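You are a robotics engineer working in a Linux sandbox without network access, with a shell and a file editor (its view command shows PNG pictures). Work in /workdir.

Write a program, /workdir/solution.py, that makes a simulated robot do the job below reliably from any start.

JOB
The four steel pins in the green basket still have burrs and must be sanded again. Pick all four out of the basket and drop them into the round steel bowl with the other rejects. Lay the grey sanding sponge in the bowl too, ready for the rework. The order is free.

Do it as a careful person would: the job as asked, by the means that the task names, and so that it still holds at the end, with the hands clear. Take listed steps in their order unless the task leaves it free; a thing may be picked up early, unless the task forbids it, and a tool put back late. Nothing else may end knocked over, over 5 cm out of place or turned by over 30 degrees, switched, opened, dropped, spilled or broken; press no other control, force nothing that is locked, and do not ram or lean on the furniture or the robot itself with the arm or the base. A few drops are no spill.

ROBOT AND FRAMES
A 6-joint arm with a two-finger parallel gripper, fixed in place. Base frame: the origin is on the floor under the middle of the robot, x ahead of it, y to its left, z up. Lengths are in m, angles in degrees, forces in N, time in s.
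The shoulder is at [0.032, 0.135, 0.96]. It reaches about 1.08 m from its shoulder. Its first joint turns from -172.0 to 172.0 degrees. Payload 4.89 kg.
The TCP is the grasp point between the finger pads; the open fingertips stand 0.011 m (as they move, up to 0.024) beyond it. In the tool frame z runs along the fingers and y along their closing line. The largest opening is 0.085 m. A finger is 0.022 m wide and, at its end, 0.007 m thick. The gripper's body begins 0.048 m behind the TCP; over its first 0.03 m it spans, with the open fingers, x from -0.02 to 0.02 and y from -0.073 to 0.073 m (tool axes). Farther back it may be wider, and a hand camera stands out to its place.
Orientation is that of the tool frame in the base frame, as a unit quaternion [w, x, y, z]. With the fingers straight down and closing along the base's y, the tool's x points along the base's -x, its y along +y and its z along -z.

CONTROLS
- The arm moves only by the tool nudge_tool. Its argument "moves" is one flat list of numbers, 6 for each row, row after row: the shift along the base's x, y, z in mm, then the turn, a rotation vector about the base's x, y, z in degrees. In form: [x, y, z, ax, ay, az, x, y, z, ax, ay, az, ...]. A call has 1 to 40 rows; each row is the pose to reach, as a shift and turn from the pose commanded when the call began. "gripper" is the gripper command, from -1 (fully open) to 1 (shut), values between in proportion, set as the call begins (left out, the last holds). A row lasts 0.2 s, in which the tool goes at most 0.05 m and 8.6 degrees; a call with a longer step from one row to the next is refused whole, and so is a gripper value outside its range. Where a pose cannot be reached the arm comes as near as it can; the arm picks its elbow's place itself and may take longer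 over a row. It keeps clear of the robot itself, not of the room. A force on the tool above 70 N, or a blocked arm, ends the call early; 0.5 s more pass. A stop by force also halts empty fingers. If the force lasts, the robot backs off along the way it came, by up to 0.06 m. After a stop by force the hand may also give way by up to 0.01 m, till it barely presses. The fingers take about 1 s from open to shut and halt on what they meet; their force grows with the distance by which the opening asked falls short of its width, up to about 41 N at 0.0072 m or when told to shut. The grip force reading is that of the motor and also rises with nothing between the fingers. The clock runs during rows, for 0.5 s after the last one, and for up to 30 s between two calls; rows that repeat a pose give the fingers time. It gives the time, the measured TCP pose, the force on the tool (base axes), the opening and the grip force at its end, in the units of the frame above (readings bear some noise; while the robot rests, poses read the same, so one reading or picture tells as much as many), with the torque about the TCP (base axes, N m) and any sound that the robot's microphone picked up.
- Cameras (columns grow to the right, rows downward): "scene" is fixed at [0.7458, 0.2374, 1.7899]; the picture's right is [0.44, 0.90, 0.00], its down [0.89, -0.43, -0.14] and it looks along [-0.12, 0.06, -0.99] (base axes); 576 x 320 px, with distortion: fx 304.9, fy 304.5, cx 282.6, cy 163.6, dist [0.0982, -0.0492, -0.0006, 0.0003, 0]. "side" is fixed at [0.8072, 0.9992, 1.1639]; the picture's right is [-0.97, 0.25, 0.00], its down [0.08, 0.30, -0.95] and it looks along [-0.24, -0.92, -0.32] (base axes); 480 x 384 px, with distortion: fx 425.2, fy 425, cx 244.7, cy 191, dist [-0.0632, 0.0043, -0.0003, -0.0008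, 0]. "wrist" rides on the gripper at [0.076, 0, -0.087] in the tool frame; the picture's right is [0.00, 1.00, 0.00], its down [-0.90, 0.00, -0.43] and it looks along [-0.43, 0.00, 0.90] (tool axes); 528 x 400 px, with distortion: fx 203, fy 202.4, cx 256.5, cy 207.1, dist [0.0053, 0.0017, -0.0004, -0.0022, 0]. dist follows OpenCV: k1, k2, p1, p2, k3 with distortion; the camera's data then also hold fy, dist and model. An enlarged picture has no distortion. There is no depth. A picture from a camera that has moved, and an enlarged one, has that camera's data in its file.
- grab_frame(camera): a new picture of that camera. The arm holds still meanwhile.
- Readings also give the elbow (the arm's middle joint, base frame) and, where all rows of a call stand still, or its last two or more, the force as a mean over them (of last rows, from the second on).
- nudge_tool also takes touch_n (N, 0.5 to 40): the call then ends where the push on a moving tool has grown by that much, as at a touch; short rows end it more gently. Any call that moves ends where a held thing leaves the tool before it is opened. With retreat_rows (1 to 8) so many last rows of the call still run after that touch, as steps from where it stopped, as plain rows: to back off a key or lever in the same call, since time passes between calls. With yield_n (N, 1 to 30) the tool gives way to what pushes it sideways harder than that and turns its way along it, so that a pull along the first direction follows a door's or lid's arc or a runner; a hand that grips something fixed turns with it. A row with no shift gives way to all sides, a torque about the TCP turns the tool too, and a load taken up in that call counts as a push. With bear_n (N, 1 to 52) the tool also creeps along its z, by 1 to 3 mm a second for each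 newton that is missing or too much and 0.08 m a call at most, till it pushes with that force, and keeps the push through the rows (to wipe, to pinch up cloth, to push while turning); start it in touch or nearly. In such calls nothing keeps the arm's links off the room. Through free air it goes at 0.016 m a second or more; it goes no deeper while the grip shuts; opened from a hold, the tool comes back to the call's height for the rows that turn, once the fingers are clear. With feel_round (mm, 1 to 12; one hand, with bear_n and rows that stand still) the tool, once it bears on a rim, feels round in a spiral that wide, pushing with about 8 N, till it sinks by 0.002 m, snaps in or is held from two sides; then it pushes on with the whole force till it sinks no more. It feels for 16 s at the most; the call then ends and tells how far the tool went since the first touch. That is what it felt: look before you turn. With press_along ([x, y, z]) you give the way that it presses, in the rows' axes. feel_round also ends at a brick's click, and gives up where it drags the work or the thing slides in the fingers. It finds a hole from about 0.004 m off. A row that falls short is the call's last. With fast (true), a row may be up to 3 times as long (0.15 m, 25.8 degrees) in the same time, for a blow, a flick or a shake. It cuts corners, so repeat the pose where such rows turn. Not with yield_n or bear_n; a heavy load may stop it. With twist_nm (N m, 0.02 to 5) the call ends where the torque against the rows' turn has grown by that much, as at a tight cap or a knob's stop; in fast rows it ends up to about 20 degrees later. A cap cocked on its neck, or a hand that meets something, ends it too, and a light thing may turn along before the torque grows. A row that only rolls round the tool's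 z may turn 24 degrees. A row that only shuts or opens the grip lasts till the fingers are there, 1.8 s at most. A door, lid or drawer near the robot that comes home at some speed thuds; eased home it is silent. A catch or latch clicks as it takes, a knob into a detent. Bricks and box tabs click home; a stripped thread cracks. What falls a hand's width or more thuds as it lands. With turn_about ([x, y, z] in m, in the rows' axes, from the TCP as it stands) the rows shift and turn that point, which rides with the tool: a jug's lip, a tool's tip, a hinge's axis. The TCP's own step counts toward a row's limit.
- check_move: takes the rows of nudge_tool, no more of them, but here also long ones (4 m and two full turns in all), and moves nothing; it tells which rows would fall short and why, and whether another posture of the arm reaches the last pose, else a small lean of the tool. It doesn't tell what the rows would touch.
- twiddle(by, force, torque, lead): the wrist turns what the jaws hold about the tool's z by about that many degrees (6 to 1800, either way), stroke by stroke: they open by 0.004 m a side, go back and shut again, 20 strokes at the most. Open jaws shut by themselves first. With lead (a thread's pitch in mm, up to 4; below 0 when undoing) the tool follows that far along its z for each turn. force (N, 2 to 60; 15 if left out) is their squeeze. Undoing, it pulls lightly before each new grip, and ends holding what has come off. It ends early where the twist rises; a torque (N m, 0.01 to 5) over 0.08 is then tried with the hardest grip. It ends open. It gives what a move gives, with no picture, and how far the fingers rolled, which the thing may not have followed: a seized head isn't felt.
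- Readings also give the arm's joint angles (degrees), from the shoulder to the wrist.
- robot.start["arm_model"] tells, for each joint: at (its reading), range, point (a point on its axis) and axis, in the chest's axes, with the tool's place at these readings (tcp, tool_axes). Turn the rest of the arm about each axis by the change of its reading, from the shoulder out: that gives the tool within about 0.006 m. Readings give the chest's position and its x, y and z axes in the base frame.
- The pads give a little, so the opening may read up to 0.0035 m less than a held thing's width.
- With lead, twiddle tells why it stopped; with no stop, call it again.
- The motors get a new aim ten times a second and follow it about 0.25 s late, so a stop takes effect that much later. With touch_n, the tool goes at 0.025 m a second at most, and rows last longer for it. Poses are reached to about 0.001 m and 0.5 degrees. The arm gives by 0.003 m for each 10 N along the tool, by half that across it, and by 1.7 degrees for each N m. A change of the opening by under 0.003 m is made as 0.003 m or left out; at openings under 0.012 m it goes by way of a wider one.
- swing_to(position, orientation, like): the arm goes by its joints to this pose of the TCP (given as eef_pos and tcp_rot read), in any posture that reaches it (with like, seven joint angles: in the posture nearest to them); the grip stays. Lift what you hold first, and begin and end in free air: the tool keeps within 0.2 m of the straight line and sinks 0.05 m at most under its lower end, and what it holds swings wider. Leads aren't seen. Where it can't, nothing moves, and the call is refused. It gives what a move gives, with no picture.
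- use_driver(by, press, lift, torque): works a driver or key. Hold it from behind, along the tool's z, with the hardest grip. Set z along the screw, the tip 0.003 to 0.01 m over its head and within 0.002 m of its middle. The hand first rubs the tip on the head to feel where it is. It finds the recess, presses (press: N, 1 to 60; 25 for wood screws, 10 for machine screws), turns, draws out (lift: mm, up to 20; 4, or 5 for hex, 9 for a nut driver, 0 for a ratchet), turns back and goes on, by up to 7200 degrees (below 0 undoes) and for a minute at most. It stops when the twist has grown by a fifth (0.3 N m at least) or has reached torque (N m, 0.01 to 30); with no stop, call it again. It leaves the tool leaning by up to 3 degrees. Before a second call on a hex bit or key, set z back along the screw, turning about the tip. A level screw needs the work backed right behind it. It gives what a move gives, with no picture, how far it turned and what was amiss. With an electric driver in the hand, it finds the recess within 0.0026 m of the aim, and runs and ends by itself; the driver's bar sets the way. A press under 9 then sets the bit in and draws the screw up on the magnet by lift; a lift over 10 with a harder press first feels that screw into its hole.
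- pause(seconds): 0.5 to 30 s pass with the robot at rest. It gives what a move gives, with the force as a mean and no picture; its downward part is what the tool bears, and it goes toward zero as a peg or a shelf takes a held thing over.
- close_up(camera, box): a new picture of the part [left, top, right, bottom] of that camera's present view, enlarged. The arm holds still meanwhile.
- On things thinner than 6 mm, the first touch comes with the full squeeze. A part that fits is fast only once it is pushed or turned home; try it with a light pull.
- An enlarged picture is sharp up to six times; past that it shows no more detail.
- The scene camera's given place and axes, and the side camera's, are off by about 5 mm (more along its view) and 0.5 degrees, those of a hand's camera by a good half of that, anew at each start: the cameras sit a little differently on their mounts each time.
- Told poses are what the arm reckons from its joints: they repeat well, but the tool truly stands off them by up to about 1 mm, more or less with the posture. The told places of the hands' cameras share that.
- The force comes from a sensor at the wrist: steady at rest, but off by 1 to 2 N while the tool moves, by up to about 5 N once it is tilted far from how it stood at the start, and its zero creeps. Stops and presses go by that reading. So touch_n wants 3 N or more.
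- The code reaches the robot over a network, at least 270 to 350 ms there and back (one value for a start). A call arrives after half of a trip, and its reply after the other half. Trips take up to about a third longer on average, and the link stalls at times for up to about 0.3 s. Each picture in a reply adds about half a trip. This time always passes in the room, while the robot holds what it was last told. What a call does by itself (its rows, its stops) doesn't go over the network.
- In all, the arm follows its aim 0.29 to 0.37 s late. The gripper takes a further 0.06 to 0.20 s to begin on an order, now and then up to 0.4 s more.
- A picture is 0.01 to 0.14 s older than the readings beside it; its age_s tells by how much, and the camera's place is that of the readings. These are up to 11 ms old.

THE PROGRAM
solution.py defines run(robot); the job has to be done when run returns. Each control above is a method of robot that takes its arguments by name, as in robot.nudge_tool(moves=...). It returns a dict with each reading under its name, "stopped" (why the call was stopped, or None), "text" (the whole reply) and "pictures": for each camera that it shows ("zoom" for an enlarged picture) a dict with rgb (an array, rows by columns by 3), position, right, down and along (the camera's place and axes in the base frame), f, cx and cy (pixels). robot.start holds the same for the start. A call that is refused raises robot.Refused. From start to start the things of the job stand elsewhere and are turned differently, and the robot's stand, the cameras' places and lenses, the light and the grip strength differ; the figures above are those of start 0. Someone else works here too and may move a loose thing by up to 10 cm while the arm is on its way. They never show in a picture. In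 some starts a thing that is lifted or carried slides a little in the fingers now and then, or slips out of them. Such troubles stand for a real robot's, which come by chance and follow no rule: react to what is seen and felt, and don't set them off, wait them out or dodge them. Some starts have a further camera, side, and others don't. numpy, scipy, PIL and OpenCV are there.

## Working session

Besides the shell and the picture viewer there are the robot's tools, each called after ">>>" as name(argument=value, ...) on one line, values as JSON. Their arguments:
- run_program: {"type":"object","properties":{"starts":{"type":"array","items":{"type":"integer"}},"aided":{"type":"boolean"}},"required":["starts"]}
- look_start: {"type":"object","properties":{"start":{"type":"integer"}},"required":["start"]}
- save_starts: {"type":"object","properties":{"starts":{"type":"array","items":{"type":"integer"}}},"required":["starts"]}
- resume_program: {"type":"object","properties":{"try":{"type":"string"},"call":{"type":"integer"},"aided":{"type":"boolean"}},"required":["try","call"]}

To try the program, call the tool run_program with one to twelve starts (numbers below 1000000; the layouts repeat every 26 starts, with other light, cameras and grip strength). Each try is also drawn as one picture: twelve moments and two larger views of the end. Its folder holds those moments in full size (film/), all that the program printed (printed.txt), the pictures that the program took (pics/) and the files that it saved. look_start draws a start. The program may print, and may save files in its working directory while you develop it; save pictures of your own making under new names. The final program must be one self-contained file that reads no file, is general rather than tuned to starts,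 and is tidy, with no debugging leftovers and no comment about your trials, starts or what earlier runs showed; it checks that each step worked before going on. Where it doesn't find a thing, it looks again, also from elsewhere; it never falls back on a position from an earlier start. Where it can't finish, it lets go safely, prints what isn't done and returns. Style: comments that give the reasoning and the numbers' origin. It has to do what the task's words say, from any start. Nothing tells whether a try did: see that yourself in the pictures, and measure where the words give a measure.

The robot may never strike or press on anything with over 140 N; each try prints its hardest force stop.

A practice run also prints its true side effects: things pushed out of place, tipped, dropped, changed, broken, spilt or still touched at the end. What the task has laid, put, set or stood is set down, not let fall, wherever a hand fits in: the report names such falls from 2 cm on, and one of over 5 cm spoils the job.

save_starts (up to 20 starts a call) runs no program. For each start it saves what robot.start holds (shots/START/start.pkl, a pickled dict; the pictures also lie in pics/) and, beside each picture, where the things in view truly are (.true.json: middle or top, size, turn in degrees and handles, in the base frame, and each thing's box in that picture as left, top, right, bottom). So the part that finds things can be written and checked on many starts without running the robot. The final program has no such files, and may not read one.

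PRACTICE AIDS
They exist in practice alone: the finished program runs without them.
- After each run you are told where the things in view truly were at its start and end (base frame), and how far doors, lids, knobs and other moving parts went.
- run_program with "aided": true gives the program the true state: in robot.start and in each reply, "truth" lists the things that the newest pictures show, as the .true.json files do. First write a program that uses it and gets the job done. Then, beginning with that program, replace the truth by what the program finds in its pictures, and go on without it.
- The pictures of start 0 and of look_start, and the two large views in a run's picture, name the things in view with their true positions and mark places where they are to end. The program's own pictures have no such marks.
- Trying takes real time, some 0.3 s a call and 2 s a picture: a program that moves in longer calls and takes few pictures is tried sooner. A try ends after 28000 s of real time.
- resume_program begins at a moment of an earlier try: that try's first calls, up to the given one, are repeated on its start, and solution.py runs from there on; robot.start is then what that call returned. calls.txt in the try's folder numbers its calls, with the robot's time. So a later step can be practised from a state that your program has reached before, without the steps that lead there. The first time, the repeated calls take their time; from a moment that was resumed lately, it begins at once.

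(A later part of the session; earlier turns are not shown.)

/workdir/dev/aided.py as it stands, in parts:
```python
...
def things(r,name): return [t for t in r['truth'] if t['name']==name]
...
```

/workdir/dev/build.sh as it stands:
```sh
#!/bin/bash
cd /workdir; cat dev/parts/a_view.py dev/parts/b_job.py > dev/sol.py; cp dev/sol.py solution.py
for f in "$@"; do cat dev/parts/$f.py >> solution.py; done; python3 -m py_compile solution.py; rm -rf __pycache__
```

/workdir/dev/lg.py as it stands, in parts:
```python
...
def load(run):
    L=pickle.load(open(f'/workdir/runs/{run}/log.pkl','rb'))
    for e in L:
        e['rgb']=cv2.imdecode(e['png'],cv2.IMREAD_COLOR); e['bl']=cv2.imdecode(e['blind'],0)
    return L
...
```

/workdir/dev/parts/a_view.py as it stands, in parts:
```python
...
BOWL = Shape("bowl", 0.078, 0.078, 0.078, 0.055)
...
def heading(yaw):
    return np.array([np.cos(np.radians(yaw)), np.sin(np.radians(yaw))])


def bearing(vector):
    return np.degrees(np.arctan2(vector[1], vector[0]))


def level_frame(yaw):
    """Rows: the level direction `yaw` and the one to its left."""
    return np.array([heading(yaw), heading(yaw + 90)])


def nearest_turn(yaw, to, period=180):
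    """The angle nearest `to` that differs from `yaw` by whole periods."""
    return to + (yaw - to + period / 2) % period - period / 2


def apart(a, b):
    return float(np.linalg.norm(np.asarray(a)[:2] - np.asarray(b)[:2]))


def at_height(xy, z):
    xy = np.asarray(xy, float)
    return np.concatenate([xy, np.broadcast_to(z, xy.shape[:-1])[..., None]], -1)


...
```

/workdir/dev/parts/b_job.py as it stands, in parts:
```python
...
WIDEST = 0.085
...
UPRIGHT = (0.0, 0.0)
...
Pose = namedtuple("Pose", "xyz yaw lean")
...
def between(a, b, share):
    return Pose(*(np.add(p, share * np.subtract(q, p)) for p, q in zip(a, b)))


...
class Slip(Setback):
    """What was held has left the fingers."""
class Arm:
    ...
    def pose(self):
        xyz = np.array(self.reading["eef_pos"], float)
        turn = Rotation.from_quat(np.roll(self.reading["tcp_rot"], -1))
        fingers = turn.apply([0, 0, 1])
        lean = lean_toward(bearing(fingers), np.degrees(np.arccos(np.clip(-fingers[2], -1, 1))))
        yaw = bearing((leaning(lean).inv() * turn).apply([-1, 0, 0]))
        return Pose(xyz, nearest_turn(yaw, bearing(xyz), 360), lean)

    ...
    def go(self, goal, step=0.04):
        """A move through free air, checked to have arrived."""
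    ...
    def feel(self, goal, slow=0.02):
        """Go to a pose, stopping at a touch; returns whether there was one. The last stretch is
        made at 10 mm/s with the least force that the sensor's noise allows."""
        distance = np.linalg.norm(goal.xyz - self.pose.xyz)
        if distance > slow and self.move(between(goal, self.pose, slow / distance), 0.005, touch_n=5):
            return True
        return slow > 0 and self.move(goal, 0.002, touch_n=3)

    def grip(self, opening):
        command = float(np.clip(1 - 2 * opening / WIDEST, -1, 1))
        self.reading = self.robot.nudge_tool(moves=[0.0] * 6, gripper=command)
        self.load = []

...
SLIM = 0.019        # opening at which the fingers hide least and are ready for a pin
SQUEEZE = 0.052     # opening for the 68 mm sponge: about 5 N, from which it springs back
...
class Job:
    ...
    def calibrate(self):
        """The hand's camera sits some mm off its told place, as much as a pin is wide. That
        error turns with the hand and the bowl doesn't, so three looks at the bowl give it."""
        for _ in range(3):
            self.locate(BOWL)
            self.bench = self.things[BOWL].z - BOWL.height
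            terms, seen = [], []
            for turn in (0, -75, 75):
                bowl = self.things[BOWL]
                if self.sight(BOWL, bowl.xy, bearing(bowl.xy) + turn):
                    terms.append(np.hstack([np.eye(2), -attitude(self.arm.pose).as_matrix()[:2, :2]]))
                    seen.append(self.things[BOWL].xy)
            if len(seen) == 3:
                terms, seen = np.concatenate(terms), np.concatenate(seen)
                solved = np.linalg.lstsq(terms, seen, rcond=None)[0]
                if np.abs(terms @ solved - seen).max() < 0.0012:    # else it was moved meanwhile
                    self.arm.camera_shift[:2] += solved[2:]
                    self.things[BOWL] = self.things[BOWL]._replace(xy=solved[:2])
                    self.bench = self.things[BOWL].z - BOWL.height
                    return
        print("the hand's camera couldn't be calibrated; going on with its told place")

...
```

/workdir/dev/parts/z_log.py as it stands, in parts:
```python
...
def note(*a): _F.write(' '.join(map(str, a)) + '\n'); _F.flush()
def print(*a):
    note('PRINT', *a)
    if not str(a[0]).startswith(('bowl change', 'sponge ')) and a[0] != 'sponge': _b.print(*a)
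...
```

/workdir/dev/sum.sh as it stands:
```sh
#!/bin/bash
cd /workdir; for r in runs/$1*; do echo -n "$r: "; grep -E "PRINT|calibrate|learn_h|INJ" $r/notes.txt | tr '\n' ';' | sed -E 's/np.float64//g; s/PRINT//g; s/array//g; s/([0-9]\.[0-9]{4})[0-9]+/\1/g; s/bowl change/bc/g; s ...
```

>>> run_program(starts=[1003,5021,20417,77130,314159,500008,876543,999331])

```text
start 1003: the program ran to its end; ended at 283 s after 166 calls; force stops 0; side effects: none; picture: runs/011_start1003/film.png
truly, at the start (base frame, m): finished pin middle [0.674, 0.448, 0.787], turned 53.0 degrees; steel bowl middle [0.725, 0.174, 0.809], turned -45.0 degrees; finished pin middle [0.674, 0.48, 0.787], turned -104.0 degrees; finished pin middle [0.633, 0.506, 0.787], turned 30.0 degrees; finished pin middle [0.648, 0.531, 0.787], turned -47.0 degrees; sanding sponge middle [0.903, 0.024, 0.793]
truly, at the end (base frame, m): finished pin middle [0.722, 0.16, 0.794], turned 21.0 degrees; steel bowl middle [0.725, 0.174, 0.809], turned -45.0 degrees; finished pin middle [0.723, 0.175, 0.794], turned -171.0 degrees; finished pin middle [0.726, 0.145, 0.788], turned 58.0 degrees; finished pin middle [0.72, 0.152, 0.792], turned 25.0 degrees; sanding sponge middle [0.724, 0.174, 0.814]; rough pin middle [0.806, 0.206, 0.784], turned -111.0 degrees; rough pin middle [0.843, 0.15, 0.784], turned 107.0 degrees; rough pin middle [0.859, 0.142, 0.788], turned -108.0 degrees; rough pin middle [0.858, 0.206, 0.784], turned 81.0 degrees; rough pin middle [0.865, 0.179, 0.784], turned 36.0 degrees; rough pin middle [0.87, 0.158, 0.784], turned 13.0 degrees; rough pin middle [0.868, 0.135, 0.784], turned -101.0 degrees; rough pin middle [0.874, 0.191, 0.793], turned 75.0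 degrees; rough pin middle [0.882, 0.163, 0.795], turned -120.0 degrees; rough pin middle [0.877, 0.176, 0.784], turned 45.0 degrees
done: the pins and the sponge are in the bowl

start 5021: the program ran to its end; ended at 294 s after 177 calls; force stops 0; side effects: none; picture: runs/011_start5021/film.png
truly, at the start (base frame, m): finished pin middle [0.71, 0.554, 0.787], turned 53.0 degrees; steel bowl middle [0.76, 0.279, 0.809], turned -45.0 degrees; finished pin middle [0.71, 0.586, 0.787], turned -104.0 degrees; finished pin middle [0.668, 0.612, 0.787], turned 30.0 degrees; finished pin middle [0.683, 0.637, 0.787], turned -47.0 degrees; sanding sponge middle [0.938, 0.129, 0.793]; on-off key middle [0.332, 0.712, 0.817], slid to -0.0 (shut 0.0, open 0.002); tare key middle [0.302, 0.733, 0.817], slid to -0.0 (shut 0.0, open 0.002)
truly, at the end (base frame, m): finished pin middle [0.757, 0.269, 0.795], turned 37.0 degrees; steel bowl middle [0.76, 0.279, 0.809], turned -45.0 degrees; finished pin middle [0.758, 0.281, 0.795], turned -162.0 degrees; finished pin middle [0.76, 0.25, 0.788], turned 60.0 degrees; finished pin middle [0.76, 0.26, 0.793], turned 46.0 degrees; sanding sponge middle [0.761, 0.28, 0.814]; rough pin middle [0.842, 0.312, 0.784], turned -111.0 degrees; rough pin middle [0.878, 0.255, 0.784], turned 107.0 degrees; rough pin middle [0.894, 0.248, 0.788], turned -108.0 degrees
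truly, parts that move: on-off key slides from 0 (shut) to 2 (open) mm: -0 at the start, -0 to -0 on the way, -0 at the end; tare key slides from 0 (shut) to 2 (open) mm: -0 at the start, -0 to -0 on the way, -0 at the end
done: the pins and the sponge are in the bowl

start 20417: the program ran to its end; ended at 277 s after 166 calls; force stops 0; side effects: none; picture: runs/011_start20417/film.png
truly, at the start (base frame, m): finished pin middle [0.639, 0.484, 0.787], turned 53.0 degrees; steel bowl middle [0.689, 0.209, 0.809], turned -45.0 degrees; finished pin middle [0.639, 0.515, 0.787], turned -104.0 degrees; finished pin middle [0.597, 0.541, 0.787], turned 30.0 degrees; finished pin middle [0.612, 0.566, 0.787], turned -47.0 degrees; sanding sponge middle [0.868, 0.059, 0.793]
truly, at the end (base frame, m): finished pin middle [0.687, 0.202, 0.795], turned 33.0 degrees; steel bowl middle [0.689, 0.209, 0.809], turned -45.0 degrees; finished pin middle [0.685, 0.213, 0.794], turned -165.0 degrees; finished pin middle [0.698, 0.178, 0.788], turned 41.0 degrees; finished pin middle [0.689, 0.188, 0.792], turned 61.0 degrees; sanding sponge middle [0.689, 0.209, 0.814]; rough pin middle [0.771, 0.241, 0.784], turned -111.0 degrees; rough pin middle [0.808, 0.185, 0.784], turned 107.0 degrees; rough pin middle [0.823, 0.177, 0.788], turned -108.0 degrees; rough pin middle [0.823, 0.241, 0.784], turned 81.0 degrees; rough pin middle [0.83, 0.214, 0.784], turned 36.0 degrees; rough pin middle [0.833, 0.171, 0.784], turned -101.0 degrees; rough pin middle [0.834, 0.193, 0.784], turned 13.0 degrees; rough pin middle [0.839, 0.226, 0.793], turned 75.0 degrees; rough pin middle [0.846, 0.198, 0.795], turned -120.0 degrees; rough pin middle [0.841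, 0.211, 0.784], turned 45.0 degrees
truly, parts that move: on-off key slides from 0 (shut) to 2 (open) mm: -0 at the start, -0 to -0 on the way, -0 at the end
done: the pins and the sponge are in the bowl

start 77130: the program ran to its end; ended at 271 s after 167 calls; force stops 0; side effects: none; picture: runs/011_start77130/film.png
truly, at the start (base frame, m): finished pin middle [0.674, 0.519, 0.787], turned 53.0 degrees; steel bowl middle [0.725, 0.244, 0.809], turned -45.0 degrees; finished pin middle [0.674, 0.55, 0.787], turned -104.0 degrees; finished pin middle [0.633, 0.576, 0.787], turned 30.0 degrees; finished pin middle [0.648, 0.601, 0.787], turned -47.0 degrees; sanding sponge middle [0.903, 0.094, 0.793]; tare key middle [0.267, 0.698, 0.817], slid to -0.0 (shut 0.0, open 0.002); on-off key middle [0.297, 0.677, 0.817], slid to -0.0 (shut 0.0, open 0.002); parts scale middle [0.286, 0.763, 0.802], turned -35.0 degrees
truly, at the end (base frame, m): finished pin middle [0.724, 0.234, 0.795], turned 29.0 degrees; steel bowl middle [0.725, 0.244, 0.809], turned -45.0 degrees; finished pin middle [0.721, 0.248, 0.794], turned -162.0 degrees; finished pin middle [0.727, 0.215, 0.788], turned 62.0 degrees; finished pin middle [0.724, 0.222, 0.791], turned 52.0 degrees; sanding sponge middle [0.725, 0.244, 0.814]; rough pin middle [0.806, 0.276, 0.784], turned -111.0 degrees; rough pin middle [0.843, 0.22, 0.784], turned 107.0 degrees; rough pin middle [0.859, 0.212, 0.788], turned -108.0 degrees; rough pin middle [0.868, 0.206, 0.784], turned -101.0 degrees; rough pin middle [0.865, 0.249, 0.784], turned 36.0 degrees; rough pin middle [0.859, 0.276, 0.784], turned 81.0 degrees; rough pin middle [0.87, 0.228, 0.784], turned 13.0 degrees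; rough pin middle [0.874, 0.261, 0.793], turned 75.0 degrees; rough pin middle [0.882, 0.233, 0.795], turned -120.0 degrees; rough pin middle [0.884, 0.22, 0.787], turned 65.0 degrees
truly, parts that move: tare key slides from 0 (shut) to 2 (open) mm: -0 at the start, -0 to -0 on the way, -0 at the end; on-off key slides from 0 (shut) to 2 (open) mm: -0 at the start, -0 to -0 on the way, -0 at the end
done: the pins and the sponge are in the bowl

start 314159: the program ran to its end; ended at 284 s after 182 calls; force stops 0; side effects: none; picture: runs/011_start314159/film.png
truly, at the start (base frame, m): finished pin middle [0.639, 0.554, 0.787], turned 53.0 degrees; steel bowl middle [0.689, 0.279, 0.809], turned -45.0 degrees; finished pin middle [0.639, 0.586, 0.787], turned -104.0 degrees; finished pin middle [0.598, 0.612, 0.787], turned 30.0 degrees; finished pin middle [0.612, 0.637, 0.787], turned -47.0 degrees; sanding sponge middle [0.868, 0.129, 0.793]
truly, at the end (base frame, m): finished pin middle [0.691, 0.278, 0.795], turned 16.0 degrees; steel bowl middle [0.689, 0.279, 0.809], turned -45.0 degrees; finished pin middle [0.69, 0.286, 0.794], turned -158.0 degrees; finished pin middle [0.7, 0.248, 0.788], turned 37.0 degrees; finished pin middle [0.693, 0.272, 0.795], turned -166.0 degrees; sanding sponge middle [0.689, 0.279, 0.814]; rough pin middle [0.771, 0.312, 0.784], turned -111.0 degrees; rough pin middle [0.808, 0.255, 0.784], turned 107.0 degrees; rough pin middle [0.823, 0.248, 0.788], turned -108.0 degrees; rough pin middle [0.833, 0.241, 0.784], turned -101.0 degrees; rough pin middle [0.83, 0.285, 0.784], turned 36.0 degrees; rough pin middle [0.834, 0.264, 0.784], turned 13.0 degrees; rough pin middle [0.823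, 0.311, 0.784], turned 81.0 degrees; rough pin middle [0.839, 0.296, 0.793], turned 75.0 degrees; rough pin middle [0.847, 0.269, 0.795], turned -120.0 degrees; rough pin middle [0.841, 0.282, 0.784], turned 45.0 degrees
truly, parts that move: on-off key slides from 0 (shut) to 2 (open) mm: -0 at the start, -0 to -0 on the way, -0 at the end
done: the pins and the sponge are in the bowl

start 500008: the program ran to its end; ended at 279 s after 167 calls; force stops 0; side effects: none; picture: runs/011_start500008/film.png
truly, at the start (base frame, m): finished pin middle [0.639, 0.484, 0.787], turned 53.0 degrees; steel bowl middle [0.689, 0.209, 0.809], turned -45.0 degrees; finished pin middle [0.639, 0.515, 0.787], turned -104.0 degrees; finished pin middle [0.597, 0.541, 0.787], turned 30.0 degrees; finished pin middle [0.612, 0.566, 0.787], turned -47.0 degrees; sanding sponge middle [0.868, 0.059, 0.793]
truly, at the end (base frame, m): finished pin middle [0.693, 0.205, 0.795], turned 30.0 degrees; steel bowl middle [0.689, 0.209, 0.809], turned -45.0 degrees; finished pin middle [0.684, 0.214, 0.794], turned -163.0 degrees; finished pin middle [0.689, 0.18, 0.788], turned 58.0 degrees; finished pin middle [0.689, 0.189, 0.793], turned 47.0 degrees; sanding sponge middle [0.689, 0.209, 0.814]; rough pin middle [0.771, 0.241, 0.784], turned -111.0 degrees; rough pin middle [0.808, 0.185, 0.784], turned 107.0 degrees; rough pin middle [0.823, 0.177, 0.788], turned -108.0 degrees; rough pin middle [0.823, 0.241, 0.784], turned 81.0 degrees; rough pin middle [0.83, 0.214, 0.784], turned 36.0 degrees; rough pin middle [0.833, 0.171, 0.784], turned -101.0 degrees; rough pin middle [0.834, 0.193, 0.784], turned 13.0 degrees; rough pin middle [0.839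, 0.226, 0.793], turned 75.0 degrees; rough pin middle [0.846, 0.198, 0.795], turned -120.0 degrees; rough pin middle [0.841, 0.211, 0.784], turned 45.0 degrees
done: the pins and the sponge are in the bowl

start 876543: the program ran to its end; ended at 266 s after 167 calls; force stops 0; side effects: none; picture: runs/011_start876543/film.png
truly, at the start (base frame, m): finished pin middle [0.674, 0.448, 0.787], turned 53.0 degrees; steel bowl middle [0.725, 0.173, 0.809], turned -45.0 degrees; finished pin middle [0.674, 0.48, 0.787], turned -104.0 degrees; finished pin middle [0.633, 0.506, 0.787], turned 30.0 degrees; finished pin middle [0.648, 0.531, 0.787], turned -47.0 degrees; sanding sponge middle [0.903, 0.023, 0.793]; rejected pin middle [0.713, 0.165, 0.788], turned -37.0 degrees; rejected pin middle [0.726, 0.172, 0.788], turned 140.0 degrees; rejected pin middle [0.735, 0.183, 0.788], turned -51.0 degrees; rough pin middle [0.843, 0.149, 0.784], turned 107.0 degrees; rough pin middle [0.859, 0.141, 0.788], turned -108.0 degrees; rough pin middle [0.806, 0.206, 0.784], turned -111.0 degrees
truly, at the end (base frame, m): finished pin middle [0.728, 0.166, 0.795], turned 28.0 degrees; steel bowl middle [0.725, 0.173, 0.809], turned -45.0 degrees; finished pin middle [0.724, 0.178, 0.795], turned -167.0 degrees; finished pin middle [0.73, 0.141, 0.788], turned 36.0 degrees; finished pin middle [0.723, 0.152, 0.791], turned 48.0 degrees; sanding sponge middle [0.726, 0.173, 0.814]; rough pin middle [0.806, 0.206, 0.784], turned -111.0 degrees; rough pin middle [0.843, 0.149, 0.784], turned 107.0 degrees; rough pin middle [0.859, 0.141, 0.788], turned -108.0 degrees; rough pin middle [0.859, 0.205, 0.784], turned 81.0 degrees; rough pin middle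 [0.865, 0.178, 0.784], turned 36.0 degrees; rough pin middle [0.87, 0.158, 0.784], turned 13.0 degrees; rough pin middle [0.868, 0.135, 0.784], turned -101.0 degrees; rough pin middle [0.874, 0.19, 0.793], turned 75.0 degrees; rough pin middle [0.882, 0.163, 0.795], turned -120.0 degrees; rough pin middle [0.877, 0.176, 0.784], turned 45.0 degrees
done: the pins and the sponge are in the bowl

start 999331: the program ran to its end; ended at 279 s after 167 calls; force stops 0; side effects: none; picture: runs/011_start999331/film.png
truly, at the start (base frame, m): finished pin middle [0.639, 0.483, 0.787], turned 53.0 degrees; steel bowl middle [0.689, 0.209, 0.809], turned -45.0 degrees; finished pin middle [0.639, 0.515, 0.787], turned -104.0 degrees; finished pin middle [0.598, 0.541, 0.787], turned 30.0 degrees; finished pin middle [0.612, 0.566, 0.787], turned -47.0 degrees; sanding sponge middle [0.868, 0.059, 0.793]; rejected pin middle [0.677, 0.201, 0.788], turned -37.0 degrees; rejected pin middle [0.691, 0.207, 0.788], turned 140.0 degrees; rejected pin middle [0.699, 0.218, 0.788], turned -51.0 degrees; rough pin middle [0.771, 0.241, 0.784], turned -111.0 degrees
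truly, at the end (base frame, m): finished pin middle [0.684, 0.215, 0.794], turned 7.0 degrees; steel bowl middle [0.689, 0.209, 0.809], turned -45.0 degrees; finished pin middle [0.684, 0.222, 0.791], turned -173.0 degrees; finished pin middle [0.696, 0.176, 0.788], turned 36.0 degrees; finished pin middle [0.693, 0.209, 0.795], turned 13.0 degrees; sanding sponge middle [0.69, 0.209, 0.814]; rejected pin middle [0.691, 0.208, 0.788], turned 141.0 degrees; rough pin middle [0.771, 0.241, 0.784], turned -111.0 degrees; rough pin middle [0.808, 0.185, 0.784], turned 107.0 degrees; rough pin middle [0.823, 0.177, 0.788], turned -108.0 degrees; rough pin middle [0.823, 0.241, 0.784], turned 81.0 degrees; rough pin middle [0.83, 0.214, 0.784], turned 36.0 degrees; rough pin middle [0.833, 0.17, 0.784], turned -101.0 degrees; rough pin middle [0.834, 0.193, 0.784], turned 13.0 degrees; rough pin middle [0.839, 0.226, 0.793], turned 75.0 degrees; rough pin middle [0.847, 0.198, 0.795], turned -120.0 degrees
truly, parts that move: on-off key slides from 0 (shut) to 2 (open) mm: -0 at the start, -0 to -0 on the way, -0 at the end
done: the pins and the sponge are in the bowl
```

```bash
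cd /workdir; dev/sum.sh 011; head -32 runs/011_start314159/notes.txt | cut -c1-200; cat dev/aided.py | head -60; cat shots/0/pics/000_scene.true.json 2>/dev/null | head -c 900 || ls shots/0
```

```text
runs/011_start1003:  calibrate (([ 0.0002, -0.0008, 0. ]), (0.7820), ([0.7241, 0.1738])); learn_height ((-0.0009), (0.7810)); bc 318; bc 419; bc 278; bc 415; sponge 0.0008 -0.0094 1.0; OK;
runs/011_start20417:  calibrate (([-0.0036, -0.0012, 0. ]), (0.7845), ([0.6895, 0.2091])); learn_height ((-0.0038), (0.7806)); bc 453; bc 480; bc 294; bc 428; sponge 3.7355e-05 -0.0092 1.0; OK;
runs/011_start314159:  calibrate (([-0.0028, -0.002 , 0. ]), (0.7852), ([0.6896, 0.2793])); learn_height ((-0.0044), (0.7808)); bc 218; bc 753; bc 597; bc 180; sponge 0.0003 -0.0096 1.0; OK;
runs/011_start500008:  calibrate (([-0.001 , -0.0003, 0. ]), (0.7888), ([0.6888, 0.2088])); learn_height ((-0.0085), (0.7803)); bc 163; bc 833; bc 718; bc 475; sponge 0.0003 -0.0088 1.0; OK;
runs/011_start5021:  calibrate (([0.0017, 0.0003, 0. ]), (0.7758), ([0.7604, 0.2795])); learn_height ((0.0044), (0.7803)); bc 172; bc 679; bc 610; bc 508; sponge 0.0006 -0.0088 1.0; OK;
runs/011_start77130:  calibrate (([0.002 , 0.0012, 0. ]), (0.7756), ([0.7252, 0.2445])); learn_height ((0.0055), (0.7811)); bc 195; bc 862; bc 581; bc 969; sponge 0.0004 -0.0091 1.0; OK;
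runs/011_start876543:  calibrate (([-0.002 , -0.0025, 0. ]), (0.7822), ([0.7251, 0.1734])); learn_height ((-0.0013), (0.7809)); bc 456; bc 452; bc 486; bc 275; sponge 0.0008 -0.0094 1.0; OK;
runs/011_start999331:  calibrate (([-0.001 , -0.0009, 0. ]), (0.7822), ([0.6897, 0.2086])); learn_height ((-0.0015), (0.7806)); bc 409; bc 737; bc 152; bc 409; sponge 0.0008 -0.0092 1.0; OK;
   find ('basket', (array([0.6253, 0.5967]), 39, np.float64(0.8455), np.float64(0.91)))
   find ('bowl', (array([0.6922, 0.2798]), 0, np.float64(0.8474), np.float64(0.77)))
   find ('sponge', (array([0.8666, 0.1356]), 73, np.float64(0.8248), np.float64(0.98)))
1 3.2 1 {'gripper': 0.5529411764705883} [0.3144, 0.2951, 1.084] [0.0, -0.1, -0.1] 0.0197 0.0  []
3 7.2 14 {} [0.7461, 0.3013, 0.9484] [0.3, 0.0, 0.0] 0.0197 0.1  []
   find ('bowl', (array([0.6867, 0.28  ]), 0, np.float64(0.8402), np.float64(0.82)))
7 10.2 4 {} [0.7408, 0.3016, 0.9585] [0.4, 0.1, -0.2] 0.0197 0.1  []
   find ('bowl', (array([0.6862, 0.2799]), 0, np.float64(0.8399), np.float64(0.83)))
11 15.1 13 {} [0.7208, 0.2343, 0.959] [0.4, 0.3, -0.5] 0.0197 0.3  []
   find ('bowl', (array([0.6894, 0.2827]), 0, np.float64(0.8399), np.float64(0.79)))
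15 21.7 22 {} [0.6835, 0.3448, 0.958] [0.2, -0.3, -0.3] 0.0197 0.1  []
   find ('bowl', (array([0.6882, 0.2764]), 0, np.float64(0.8401), np.float64(0.8)))
19 26.5 13 {} [0.7415, 0.2977, 0.9582] [0.1, 0.0, -0.2] 0.0197 0.2  []
   find ('bowl', (array([0.6864, 0.2796]), 0, np.float64(0.8399), np.float64(0.83)))
23 29.5 4 {} [0.7399, 0.3013, 0.9582] [0.2, -0.2, -0.2] 0.0197 0.1  []
   find ('bowl', (array([0.6864, 0.2799]), 0, np.float64(0.84), np.float64(0.83)))
27 34.3 13 {} [0.7216, 0.2337, 0.9579] [0.0, 0.0, -0.5] 0.0197 0.1  []
   find ('bowl', (array([0.6895, 0.2828]), 0, np.float64(0.8396), np.float64(0.79)))
31 40.9 22 {} [0.6822, 0.3405, 0.9583] [0.3, -0.2, -0.3] 0.0197 0.1  []
   find ('bowl', (array([0.6883, 0.2766]), 0, np.float64(0.84), np.float64(0.8)))
   calibrate (array([-0.0028, -0.002 ,  0.    ]), np.float64(0.7852916398154891), array([0.6896, 0.2793]))
35 45.3 11 {} [0.5934, 0.6359, 1.0584] [0.0, -0.2, -0.4] 0.0197 0.0  []
   find ('basket', (array([0.6199, 0.5982]), 39, np.float64(0.8515), np.float64(0.88)))
39 50.6 15 {} [0.6728, 0.5418, 1.0578] [0.2, 0.0, -0.2] 0.0197 0.0  []
46 55.4 6 {} [0.702, 0.4191, 1.0584] [0.0, 0.1, -0.4] 0.0197 0.1  []
53 60.5 7 {} [0.7361, 0.2755, 1.058] [-0.2, 0.4, -0.4] 0.0197 0.1  []
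59 65.2 7 {} [0.6885, 0.2792, 0.9039] [0.0, 0.3, -0.4] 0.0197 0.0  []
63 70.8 17 {} [0.588, 0.6372, 1.0578] [-0.1, 0.0, -0.4] 0.0197 0.0  []
   find ('basket', (array([0.6199, 0.5982]), 39, np.float64(0.8515), np.float64(0.88)))
   find_pins [0.6115 0.6366]133/0.89 [0.6389 0.5855]76/0.86 [0.6383 0.5527]53/0.82 [0.597  0.6099]-151/0.81 n=4
   best_grasp False
   best_grasp False
import numpy as np, cv2, pickle, time
from scipy.spatial.transform import Rotation as Rot

def quat_R(q): return Rot.from_quat([q[1],q[2],q[3],q[0]])
def down(yaw):
    return Rot.from_euler('z',yaw,degrees=True)*Rot.from_quat([0,1,0,0])
class Arm:
    def __init__(s,robot):
        s.r=robot; s.last=robot.start; s.log=[]
    @property
    def pos(s): return np.array(s.last['eef_pos'])
    @property
    def rot(s): return quat_R(s.last['tcp_rot'])
    def go(s,p,R=None,step=0.04,**kw):
        d=np.array(p)-s.pos
        rv=np.zeros(3) if R is None else np.degrees((R*s.rot.inv()).as_rotvec())
        n=int(max(1,np.ceil(np.linalg.norm(d)/step),np.ceil(np.linalg.norm(rv)/8)))
        rows=[]
        for i in range(1,n+1): rows+=list(d*1000*i/n)+list(rv*i/n)
        s.last=s.r.nudge_tool(moves=[float(x) for x in rows],**kw)
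        return s.last
    def grip(s,g,n=1):
        s.last=s.r.nudge_tool(moves=[0.]*6*n,gripper=g); return s.last
LOG=[]
def things(r,name): return [t for t in r['truth'] if t['name']==name]
def wrap(y,c=0): return (y-c+90)%180-90+c
def cmd(w): return float(np.clip(1-2*w/0.085,-1,1))
FL=open('notes.txt','w')
def print(*a): FL.write(' '.join(map(str,a))+'\n'); FL.flush()
KEYS=['stopped', 'text', 'clock', 'eef_pos', 'tcp_rot', 'wrist_force', 'wrist_torque', 'opening', 'gripper_force', 'joint angles', 'elbow', "joints allow a turn about the tool's z of", 'chest position', 'chest axes', 'truth', 'pictures']
def rep(tag,r): print(tag,r['clock'],r['eef_pos'],'F',r['wrist_force'],'op',r['opening'],r['gripper_force'],(r['stopped'] or '')[:60],{k:v for k,v in r.items() if k not in KEYS})
def plan(pins):
    best=None
    for p in pins:
        u=np.array([np.cos(np.radians(p['yaw'])),np.sin(np.radians(p['yaw']))]); n=np.array([-u[1],u[0]])
        for sh in (0,.002,-.002,.004):
            c=np.array(p['centre'][:2])+sh*u; cl=0.01
            for q in pins:
                if q is p: continue
                v=np.array([np.cos(np.radians(q['yaw'])),np.sin(np.radians(q['yaw']))])
                P=np.array(q['centre'][:2])+np.linspace(-.013,.013,9)[:,None]*v-c
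                d=np.hypot(np.maximum(abs(P@u)-.011,0),np.maximum(abs(P@n)-.017,0)).min()-.004
                cl=min(cl,d)
            sc=cl-abs(sh)*.3
            if best is None or sc>best[0]: best=(sc,p,c)
    return best[1],best[2]
def run(robot):
    a=Arm(robot)
    def snap(tag,box=None,cam='wrist'):
        r=robot.close_up(camera=cam,box=box) if box else robot.grab_frame(camera=cam)
        LOG.append(dict(tag=tag,pic=list(r['pictures'].values())[0],truth=r['truth'],pos=a.pos,quat=a.last['tcp_rot'],opening=a.last['opening']))
        return r
    try: job(robot,a,snap)
    finally: pickle.dump(LOG,open('log.pkl','wb'))
def over(p,yaw,back): return np.array([p[0]+back*np.cos(np.radians(yaw)),p[1]+back*np.sin(np.radians(yaw))])
def job(robot,a,snap):
    r=robot.start
    c=np.array([t['centre'] for t in things(r,'finished pin')]).mean(0)
    bowl=np.array(things(r,'steel bowl')[0]['centre'])
    sp=things(r,'sanding sponge')[0]
{"time_s": 0.0, "things": [{"name": "finished pin", "centre": [0.674, 0.448, 0.787], "size": [0.032, 0.011, 0.011], "yaw": 53.0, "tilt": 4, "foot_top_z": [0.781, 0.794], "box": [329, 156, 339, 160]}, {"name": "steel bowl", "centre": [0.725, 0.173, 0.809], "size": [0.158, 0.154, 0.058], "yaw": -45.0, "tilt": 0, "foot_top_z": [0.78, 0.838], "box": [238, 184, 290, 235]}, {"name": "finished pin", "centre": [0.674, 0.48, 0.787], "size": [0.032, 0.011, 0.011], "yaw": -104.0, "tilt": 4, "foot_top_z": [0.781, 0.794], "box": [337, 152, 348, 156]}, {"name": "finished pin", "centre": [0.633, 0.506, 0.787], "size": [0.032, 0.011, 0.011], "yaw": 30.0, "tilt": 4, "foot_top_z": [0.781, 0.794], "box": [339, 136, 348, 144]}, {"name": "finished pin", "centre": [0.648, 0.531, 0.787], "size": [0.032, 0.011, 0.011], "yaw": -47.0, "tilt": 4, "foot_top_z": [0.781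, 0.794], "box": [350, 135, 356, 145]}, {"name":
```

```bash
cd /workdir; python3 - <<'EOF'
p='dev/parts/b_job.py'; s=open(p).read()
s=s.replace("max() < 0.0012:    # else","max() < 0.0025:    # else")
open(p,'w').write(s)
EOF
cat > dev/mkinj.py <<'EOF'
# usage: mkinj.py "start:scenario-expression" ...   -> dev/parts/zz_inj.py
import sys,pickle
tab={}
for a in sys.argv[1:]:
    s,e=a.split(':',1); d=pickle.load(open(f'/workdir/shots/{s}/start.pkl','rb'))
    tab[tuple(round(float(x),3) for x in d['pictures']['scene']['position'])]=e
open('/workdir/dev/parts/zz_inj.py','w').write(open('/workdir/dev/inj_body.py').read()+f'\n_TAB={tab!r}\n')
EOF
cat > dev/inj_body.py <<'EOF'

# ===== dev fault injection =====
JOB = None
_ji = Job.__init__
def _ji2(s, robot):
    global JOB
    _ji(s, robot); JOB = s
Job.__init__ = _ji2
def slip(kind, nth, share, dz=0.0):
    """drop the nth carried pin / sponge at that share of the way"""
    mv = Arm.move; count = [0]
    def move(s, goal, step=0.04, **o):
        g = JOB and JOB.taken_at
        if g and (g.width > 0.05) == (kind == 'sponge') and apart(goal.xyz, s.pose.xyz) > 0.1:
            count[0] += 1
            if count[0] == nth:
                p = between(s.pose, goal, share); p.xyz[2] += dz
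                mv(s, p, step); note('INJ drop at', s.pose.xyz)
                s.reading = s.robot.nudge_tool(moves=[0.]*6, gripper=-1 if kind == 'sponge' else 0.5)
                s.reading = s.robot.nudge_tool(moves=[0.]*6, gripper=1 - 2*SQUEEZE/WIDEST if kind == 'sponge' else 1)
                raise Slip('injected')
        return mv(s, goal, step, **o)
    Arm.move = move
def stale(method, nth, shape, d):
    """before the nth call of a method, make the stored place wrong by d"""
    f = getattr(Job, method); count = [0]
    def g(s, *a, **k):
        count[0] += 1
        if count[0] == nth:
            note('INJ stale', shape.name, d); s.things[shape] = s.things[shape]._replace(xy=s.things[shape].xy + d)
        return f(s, *a, **k)
    setattr(Job, method, g)
def blind_scene():
    Job.first_look = lambda s: None
PRE = []
def _truth(robot):
    r = robot.grab_frame(camera='scene'); T = {}
    for t in robot.start['truth'] + r['truth']: T.setdefault(t['name'], {})[tuple(t['centre'][:2])] = t
    return {k: list(v.values()) for k, v in T.items()}
OFFS = [((-51, 275), 53), ((-51, 307), 76), ((-92, 333), 30), ((-77, 358), 133)]
def _bowl(robot): return np.array([t for t in robot.start['truth'] if t['name'] == 'steel bowl'][0]['centre'][:2])
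def _fly(a, xy, yaw, z):
    if a.pose.xyz[2] < 0.89: a.go(a.pose._replace(xyz=at_height(a.pose.xyz[:2], 0.9)))
    a.go(Pose(at_height(xy, 0.9), yaw, UPRIGHT)); a.feel(Pose(at_height(xy, z), yaw, UPRIGHT), 0)
def put_pin(k, uv, yaw, z=0.812, bench=False):
    """move pin k to uv (mm, basket frame: long, short), turned to yaw off the long axis"""
    def f(robot, a):
        b = _bowl(robot); xy = b + np.array(OFFS[k][0]) / 1000; y = nearest_turn(OFFS[k][1], bearing(xy))
        a.grip(SLIM); _fly(a, xy, y, 0.8085); a.grip(0)
        to = b + (-0.07, 0.32) + np.array(uv) / 1000 @ level_frame(39)
        _fly(a, to, nearest_turn(39 + yaw, bearing(to)), z); a.grip(0.014); note('INJ pin', k, 'to', to, a.pose.xyz)
        a.go(a.pose._replace(xyz=at_height(a.pose.xyz[:2], 0.92)))
    PRE.append(f)
def put_sponge(d, turn):
    def f(robot, a):
        xy = _bowl(robot) + (0.178, -0.15); a.grip(WIDEST); _fly(a, xy, 73, 0.808); a.grip(SQUEEZE)
        _fly(a, xy + d, 73 + turn, 0.811); a.grip(0.075); note('INJ sponge to', xy + d)
        a.go(a.pose._replace(xyz=at_height(a.pose.xyz[:2], 0.92)))
    PRE.append(f)
def put_rim(shape, side, d):
    """take basket or bowl by the rim on that side, and shift it by d"""
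    def f(robot, a):
        c = _bowl(robot) + ((0, 0) if shape is BOWL else (-0.07, 0.32))
        r = 0.069 if shape is BOWL else (0.107 if (side - 39) % 180 else 0.169)
        xy = c + r * heading(side); y = nearest_turn(side + 90, bearing(xy)); z = 0.78 + shape.height + 0.008
        a.grip(0.04); _fly(a, xy, y, z); a.grip(0)
        try: a.move(a.pose._replace(xyz=a.pose.xyz + (*d, 0.002)), 0.01)
        except Slip: note('INJ slipped')
        a.grip(0.04); note('INJ', shape.name, 'to', a.pose.xyz[:2] - r * heading(side))
        a.go(a.pose._replace(xyz=at_height(a.pose.xyz[:2], 0.92)))
    PRE.append(f)
def SETUP(spy):
    e = _TAB[tuple(round(float(x), 3) for x in spy.start['pictures']['scene']['position'])]
    note('INJ', e); _b.print('INJECTED:', e); eval(e)
    if PRE:
        a = Arm(spy); home = a.pose
        for f in PRE: f(spy, a)
        a.go(home); spy.start = dict(spy.start); spy.start.update({k: v for k, v in a.reading.items() if k != 'pictures'})
EOF
python3 dev/mkinj.py "0:slip('pin',1,0.15)" "1:slip('pin',2,0.3)" "2:slip('pin',3,0.45)" "3:slip('pin',4,0.55)" "4:slip('pin',1,0.68)" "5:slip('pin',2,0.78)" && dev/build.sh z_log zz_inj
```

```text
(no output)
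```

>>> run_program(starts=[0,1,2,3,4,5], aided=true)

```text
start 0: the program ran to its end; ended at 349 s after 220 calls; force stops 0; side effects: none; picture: runs/012_start0/film.png
truly, at the start (base frame, m): finished pin middle [0.674, 0.448, 0.787], turned 53.0 degrees; steel bowl middle [0.725, 0.173, 0.809], turned -45.0 degrees; finished pin middle [0.674, 0.48, 0.787], turned -104.0 degrees; finished pin middle [0.633, 0.506, 0.787], turned 30.0 degrees; finished pin middle [0.648, 0.531, 0.787], turned -47.0 degrees; sanding sponge middle [0.903, 0.023, 0.793]; rejected pin middle [0.713, 0.165, 0.788], turned -37.0 degrees; rejected pin middle [0.726, 0.172, 0.788], turned 140.0 degrees; rejected pin middle [0.735, 0.183, 0.788], turned -51.0 degrees; green basket middle [0.655, 0.493, 0.817], turned -51.0 degrees
truly, at the end (base frame, m): finished pin middle [0.727, 0.155, 0.793], turned 74.0 degrees; steel bowl middle [0.725, 0.173, 0.809], turned -45.0 degrees; finished pin middle [0.707, 0.155, 0.791], turned -159.0 degrees; finished pin middle [0.723, 0.178, 0.794], turned 8.0 degrees; finished pin middle [0.718, 0.188, 0.793], turned 11.0 degrees; sanding sponge middle [0.726, 0.173, 0.813]; rough pin middle [0.806, 0.206, 0.784], turned -111.0 degrees; rough pin middle [0.843, 0.149, 0.784], turned 107.0 degrees; rough pin middle [0.859, 0.141, 0.788], turned -108.0 degrees; rough pin middle [0.859, 0.205, 0.784], turned 81.0 degrees; rough pin middle [0.865, 0.178, 0.784], turned 36.0 degrees; rough pin middle [0.87, 0.158, 0.784], turned 13.0 degrees; rough pin middle [0.868, 0.135, 0.784], turned -101.0 degrees; rough pin middle [0.874, 0.19, 0.793], turned 75.0 degrees; rough pin middle [0.882, 0.163, 0.795], turned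 -120.0 degrees; rough pin middle [0.877, 0.176, 0.784], turned 45.0 degrees
INJECTED: slip('pin',1,0.15)
pin: injected
pin: the arm fell short of its goal
putting it back: the arm fell short of its goal
done: the pins and the sponge are in the bowl

start 1: the program ran to its end; ended at 332 s after 192 calls; force stops 0; side effects: none; picture: runs/012_start1/film.png
truly, at the start (base frame, m): finished pin middle [0.639, 0.554, 0.787], turned 53.0 degrees; steel bowl middle [0.689, 0.279, 0.809], turned -45.0 degrees; finished pin middle [0.639, 0.586, 0.787], turned -104.0 degrees; finished pin middle [0.598, 0.612, 0.787], turned 30.0 degrees; finished pin middle [0.612, 0.637, 0.787], turned -47.0 degrees; sanding sponge middle [0.868, 0.129, 0.793]; rejected pin middle [0.677, 0.271, 0.788], turned -37.0 degrees; rejected pin middle [0.691, 0.278, 0.788], turned 140.0 degrees
truly, at the end (base frame, m): finished pin middle [0.685, 0.256, 0.793], turned 68.0 degrees; steel bowl middle [0.689, 0.279, 0.809], turned -45.0 degrees; finished pin middle [0.692, 0.285, 0.794], turned -163.0 degrees; finished pin middle [0.677, 0.279, 0.788], turned -45.0 degrees; finished pin middle [0.693, 0.261, 0.791], turned -117.0 degrees; sanding sponge middle [0.69, 0.28, 0.814]; rough pin middle [0.771, 0.312, 0.784], turned -111.0 degrees; rough pin middle [0.808, 0.255, 0.784], turned 107.0 degrees; rough pin middle [0.823, 0.248, 0.788], turned -108.0 degrees; rough pin middle [0.833, 0.241, 0.784], turned -101.0 degrees; rough pin middle [0.83, 0.285, 0.784], turned 36.0 degrees; rough pin middle [0.834, 0.264, 0.784], turned 13.0 degrees; rough pin middle [0.823, 0.311, 0.784], turned 81.0 degrees; rough pin middle [0.839, 0.296, 0.793], turned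 75.0 degrees; rough pin middle [0.847, 0.269, 0.795], turned -120.0 degrees; rough pin middle [0.841, 0.282, 0.784], turned 45.0 degrees
INJECTED: slip('pin',2,0.3)
pin: injected
done: the pins and the sponge are in the bowl

start 2: the program ran to its end; ended at 685 s after 475 calls; force stops 0; side effects: none; picture: runs/012_start2/film.png
truly, at the start (base frame, m): finished pin middle [0.639, 0.484, 0.787], turned 53.0 degrees; steel bowl middle [0.689, 0.209, 0.809], turned -45.0 degrees; finished pin middle [0.639, 0.515, 0.787], turned -104.0 degrees; finished pin middle [0.597, 0.541, 0.787], turned 30.0 degrees; finished pin middle [0.612, 0.566, 0.787], turned -47.0 degrees; sanding sponge middle [0.868, 0.059, 0.793]; on-off key middle [0.261, 0.642, 0.817], slid to -0.0 (shut 0.0, open 0.002); tare key middle [0.231, 0.663, 0.817], slid to -0.0 (shut 0.0, open 0.002); green basket middle [0.62, 0.528, 0.817], turned -50.0 degrees; parts scale middle [0.251, 0.728, 0.802], turned -35.0 degrees
truly, at the end (base frame, m): finished pin middle [0.687, 0.215, 0.794], turned 12.0 degrees; steel bowl middle [0.689, 0.209, 0.809], turned -45.0 degrees; finished pin middle [0.66, 0.375, 0.818], turned -131.0 degrees; finished pin middle [0.685, 0.223, 0.793], turned 8.0 degrees; finished pin middle [0.692, 0.208, 0.795], turned 15.0 degrees; sanding sponge middle [0.69, 0.209, 0.814]; rough pin middle [0.771, 0.241, 0.784], turned -111.0 degrees; rough pin middle [0.808, 0.185, 0.784], turned 107.0 degrees; rough pin middle [0.823, 0.177, 0.788], turned -108.0 degrees; rough pin middle [0.823, 0.241, 0.784], turned 81.0 degrees; rough pin middle [0.83, 0.214, 0.784], turned 36.0 degrees; rough pin middle [0.833, 0.171, 0.784], turned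 -101.0 degrees; rough pin middle [0.834, 0.193, 0.784], turned 13.0 degrees; rough pin middle [0.839, 0.226, 0.793], turned 75.0 degrees; rough pin middle [0.846, 0.198, 0.795], turned -120.0 degrees; rough pin middle [0.841, 0.211, 0.784], turned 45.0 degrees
truly, parts that move: on-off key slides from 0 (shut) to 2 (open) mm: -0 at the start, -0 to -0 on the way, -0 at the end; tare key slides from 0 (shut) to 2 (open) mm: -0 at the start, -0 to -0 on the way, -0 at the end
INJECTED: slip('pin',3,0.45)
pin: injected
pin: the pin is no longer where it was seen
pin: the pin is no longer where it was seen
pin: the pin is no longer where it was seen
pin: the pin is no longer where it was seen
pin: the pin is no longer where it was seen
pin: the pin is no longer where it was seen
pin: the pin is no longer where it was seen
pin: the pin is no longer where it was seen
pin: the pin is no longer where it was seen
pin: the pin is no longer where it was seen
pin: the pin is no longer where it was seen
pin: the pin is no longer where it was seen
not done: 1 of the 4 pins didn't reach the bowl

start 3: the program ran to its end; ended at 350 s after 221 calls; force stops 0; side effects: none; picture: runs/012_start3/film.png
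truly, at the start (base frame, m): finished pin middle [0.71, 0.554, 0.787], turned 53.0 degrees; steel bowl middle [0.76, 0.28, 0.809], turned -45.0 degrees; finished pin middle [0.709, 0.586, 0.787], turned -104.0 degrees; finished pin middle [0.668, 0.612, 0.787], turned 30.0 degrees; finished pin middle [0.683, 0.637, 0.787], turned -47.0 degrees; sanding sponge middle [0.938, 0.13, 0.793]; rejected pin middle [0.748, 0.272, 0.788], turned -37.0 degrees; rejected pin middle [0.761, 0.278, 0.788], turned 140.0 degrees; rejected pin middle [0.77, 0.289, 0.788], turned -51.0 degrees
truly, at the end (base frame, m): finished pin middle [0.763, 0.283, 0.794], turned 16.0 degrees; steel bowl middle [0.76, 0.28, 0.809], turned -45.0 degrees; finished pin middle [0.766, 0.275, 0.795], turned -164.0 degrees; finished pin middle [0.753, 0.296, 0.793], turned 10.0 degrees; finished pin middle [0.757, 0.289, 0.794], turned 13.0 degrees; sanding sponge middle [0.76, 0.28, 0.813]; rough pin middle [0.842, 0.312, 0.784], turned -111.0 degrees; rough pin middle [0.878, 0.256, 0.784], turned 107.0 degrees; rough pin middle [0.894, 0.248, 0.788], turned -108.0 degrees
truly, parts that move: on-off key slides from 0 (shut) to 2 (open) mm: -0 at the start, -0 to -0 on the way, -0 at the end; tare key slides from 0 (shut) to 2 (open) mm: -0 at the start, -0 to -0 on the way, -0 at the end
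INJECTED: slip('pin',4,0.55)
pin: injected
done: the pins and the sponge are in the bowl

start 4: the program ran to its end; ended at 398 s after 251 calls; force stops 1, the hardest at 70 N; side effects: none; picture: runs/012_start4/film.png
truly, at the start (base frame, m): finished pin middle [0.674, 0.519, 0.787], turned 53.0 degrees; steel bowl middle [0.725, 0.244, 0.809], turned -45.0 degrees; finished pin middle [0.674, 0.55, 0.787], turned -104.0 degrees; finished pin middle [0.633, 0.576, 0.787], turned 30.0 degrees; finished pin middle [0.648, 0.601, 0.787], turned -47.0 degrees; sanding sponge middle [0.903, 0.094, 0.793]; rejected pin middle [0.713, 0.236, 0.788], turned -37.0 degrees; rejected pin middle [0.726, 0.243, 0.788], turned 140.0 degrees; rejected pin middle [0.735, 0.254, 0.788], turned -51.0 degrees; green basket middle [0.655, 0.564, 0.817], turned -51.0 degrees; rough pin middle [0.806, 0.276, 0.784], turned -111.0 degrees
truly, at the end (base frame, m): finished pin middle [0.724, 0.247, 0.795], turned 11.0 degrees; steel bowl middle [0.725, 0.244, 0.809], turned -45.0 degrees; finished pin middle [0.734, 0.245, 0.801], turned -73.0 degrees; finished pin middle [0.724, 0.256, 0.793], turned -1.0 degrees; finished pin middle [0.728, 0.24, 0.795], turned 17.0 degrees; sanding sponge middle [0.726, 0.244, 0.817]; rough pin middle [0.806, 0.276, 0.784], turned -111.0 degrees; rough pin middle [0.843, 0.22, 0.784], turned 107.0 degrees; rough pin middle [0.859, 0.212, 0.788], turned -108.0 degrees; rough pin middle [0.868, 0.206, 0.784], turned -101.0 degrees; rough pin middle [0.865, 0.249, 0.784], turned 36.0 degrees; rough pin middle [0.859, 0.276, 0.784], turned 81.0 degrees; rough pin middle [0.87, 0.228, 0.784], turned 13.0 degrees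; rough pin middle [0.874, 0.261, 0.793], turned 75.0 degrees; rough pin middle [0.882, 0.233, 0.795], turned -120.0 degrees; rough pin middle [0.877, 0.246, 0.784], turned 45.0 degrees
truly, parts that move: on-off key slides from 0 (shut) to 2 (open) mm: -0 at the start, -0 to -0 on the way, -0 at the end
INJECTED: slip('pin',1,0.68)
pin: injected
pin: the fingers didn't close on one pin
done: the pins and the sponge are in the bowl

start 5: the program ran to its end; ended at 339 s after 208 calls; force stops 0; side effects: none; picture: runs/012_start5/film.png
truly, at the start (base frame, m): finished pin middle [0.674, 0.448, 0.787], turned 53.0 degrees; steel bowl middle [0.725, 0.174, 0.809], turned -45.0 degrees; finished pin middle [0.674, 0.48, 0.787], turned -104.0 degrees; finished pin middle [0.633, 0.506, 0.787], turned 30.0 degrees; finished pin middle [0.648, 0.531, 0.787], turned -47.0 degrees; sanding sponge middle [0.903, 0.024, 0.793]; rejected pin middle [0.713, 0.166, 0.788], turned -37.0 degrees; rejected pin middle [0.726, 0.172, 0.788], turned 140.0 degrees; rejected pin middle [0.735, 0.183, 0.788], turned -51.0 degrees
truly, at the end (base frame, m): finished pin middle [0.727, 0.162, 0.795], turned 30.0 degrees; steel bowl middle [0.725, 0.174, 0.809], turned -45.0 degrees; finished pin middle [0.72, 0.187, 0.791], turned -178.0 degrees; finished pin middle [0.727, 0.178, 0.794], turned 8.0 degrees; finished pin middle [0.723, 0.146, 0.788], turned 42.0 degrees; sanding sponge middle [0.726, 0.174, 0.813]; rejected pin middle [0.727, 0.173, 0.788], turned 141.0 degrees; rough pin middle [0.806, 0.206, 0.784], turned -111.0 degrees; rough pin middle [0.843, 0.15, 0.784], turned 107.0 degrees; rough pin middle [0.859, 0.142, 0.788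], turned -108.0 degrees; rough pin middle [0.858, 0.206, 0.784], turned 81.0 degrees; rough pin middle [0.865, 0.179, 0.784], turned 36.0 degrees; rough pin middle [0.87, 0.158, 0.784], turned 13.0 degrees; rough pin middle [0.868, 0.135, 0.784], turned -101.0 degrees; rough pin middle [0.874, 0.191, 0.793], turned 75.0 degrees; rough pin middle [0.882, 0.163, 0.795], turned -120.0 degrees
INJECTED: slip('pin',2,0.78)
pin: injected
done: the pins and the sponge are in the bowl
```

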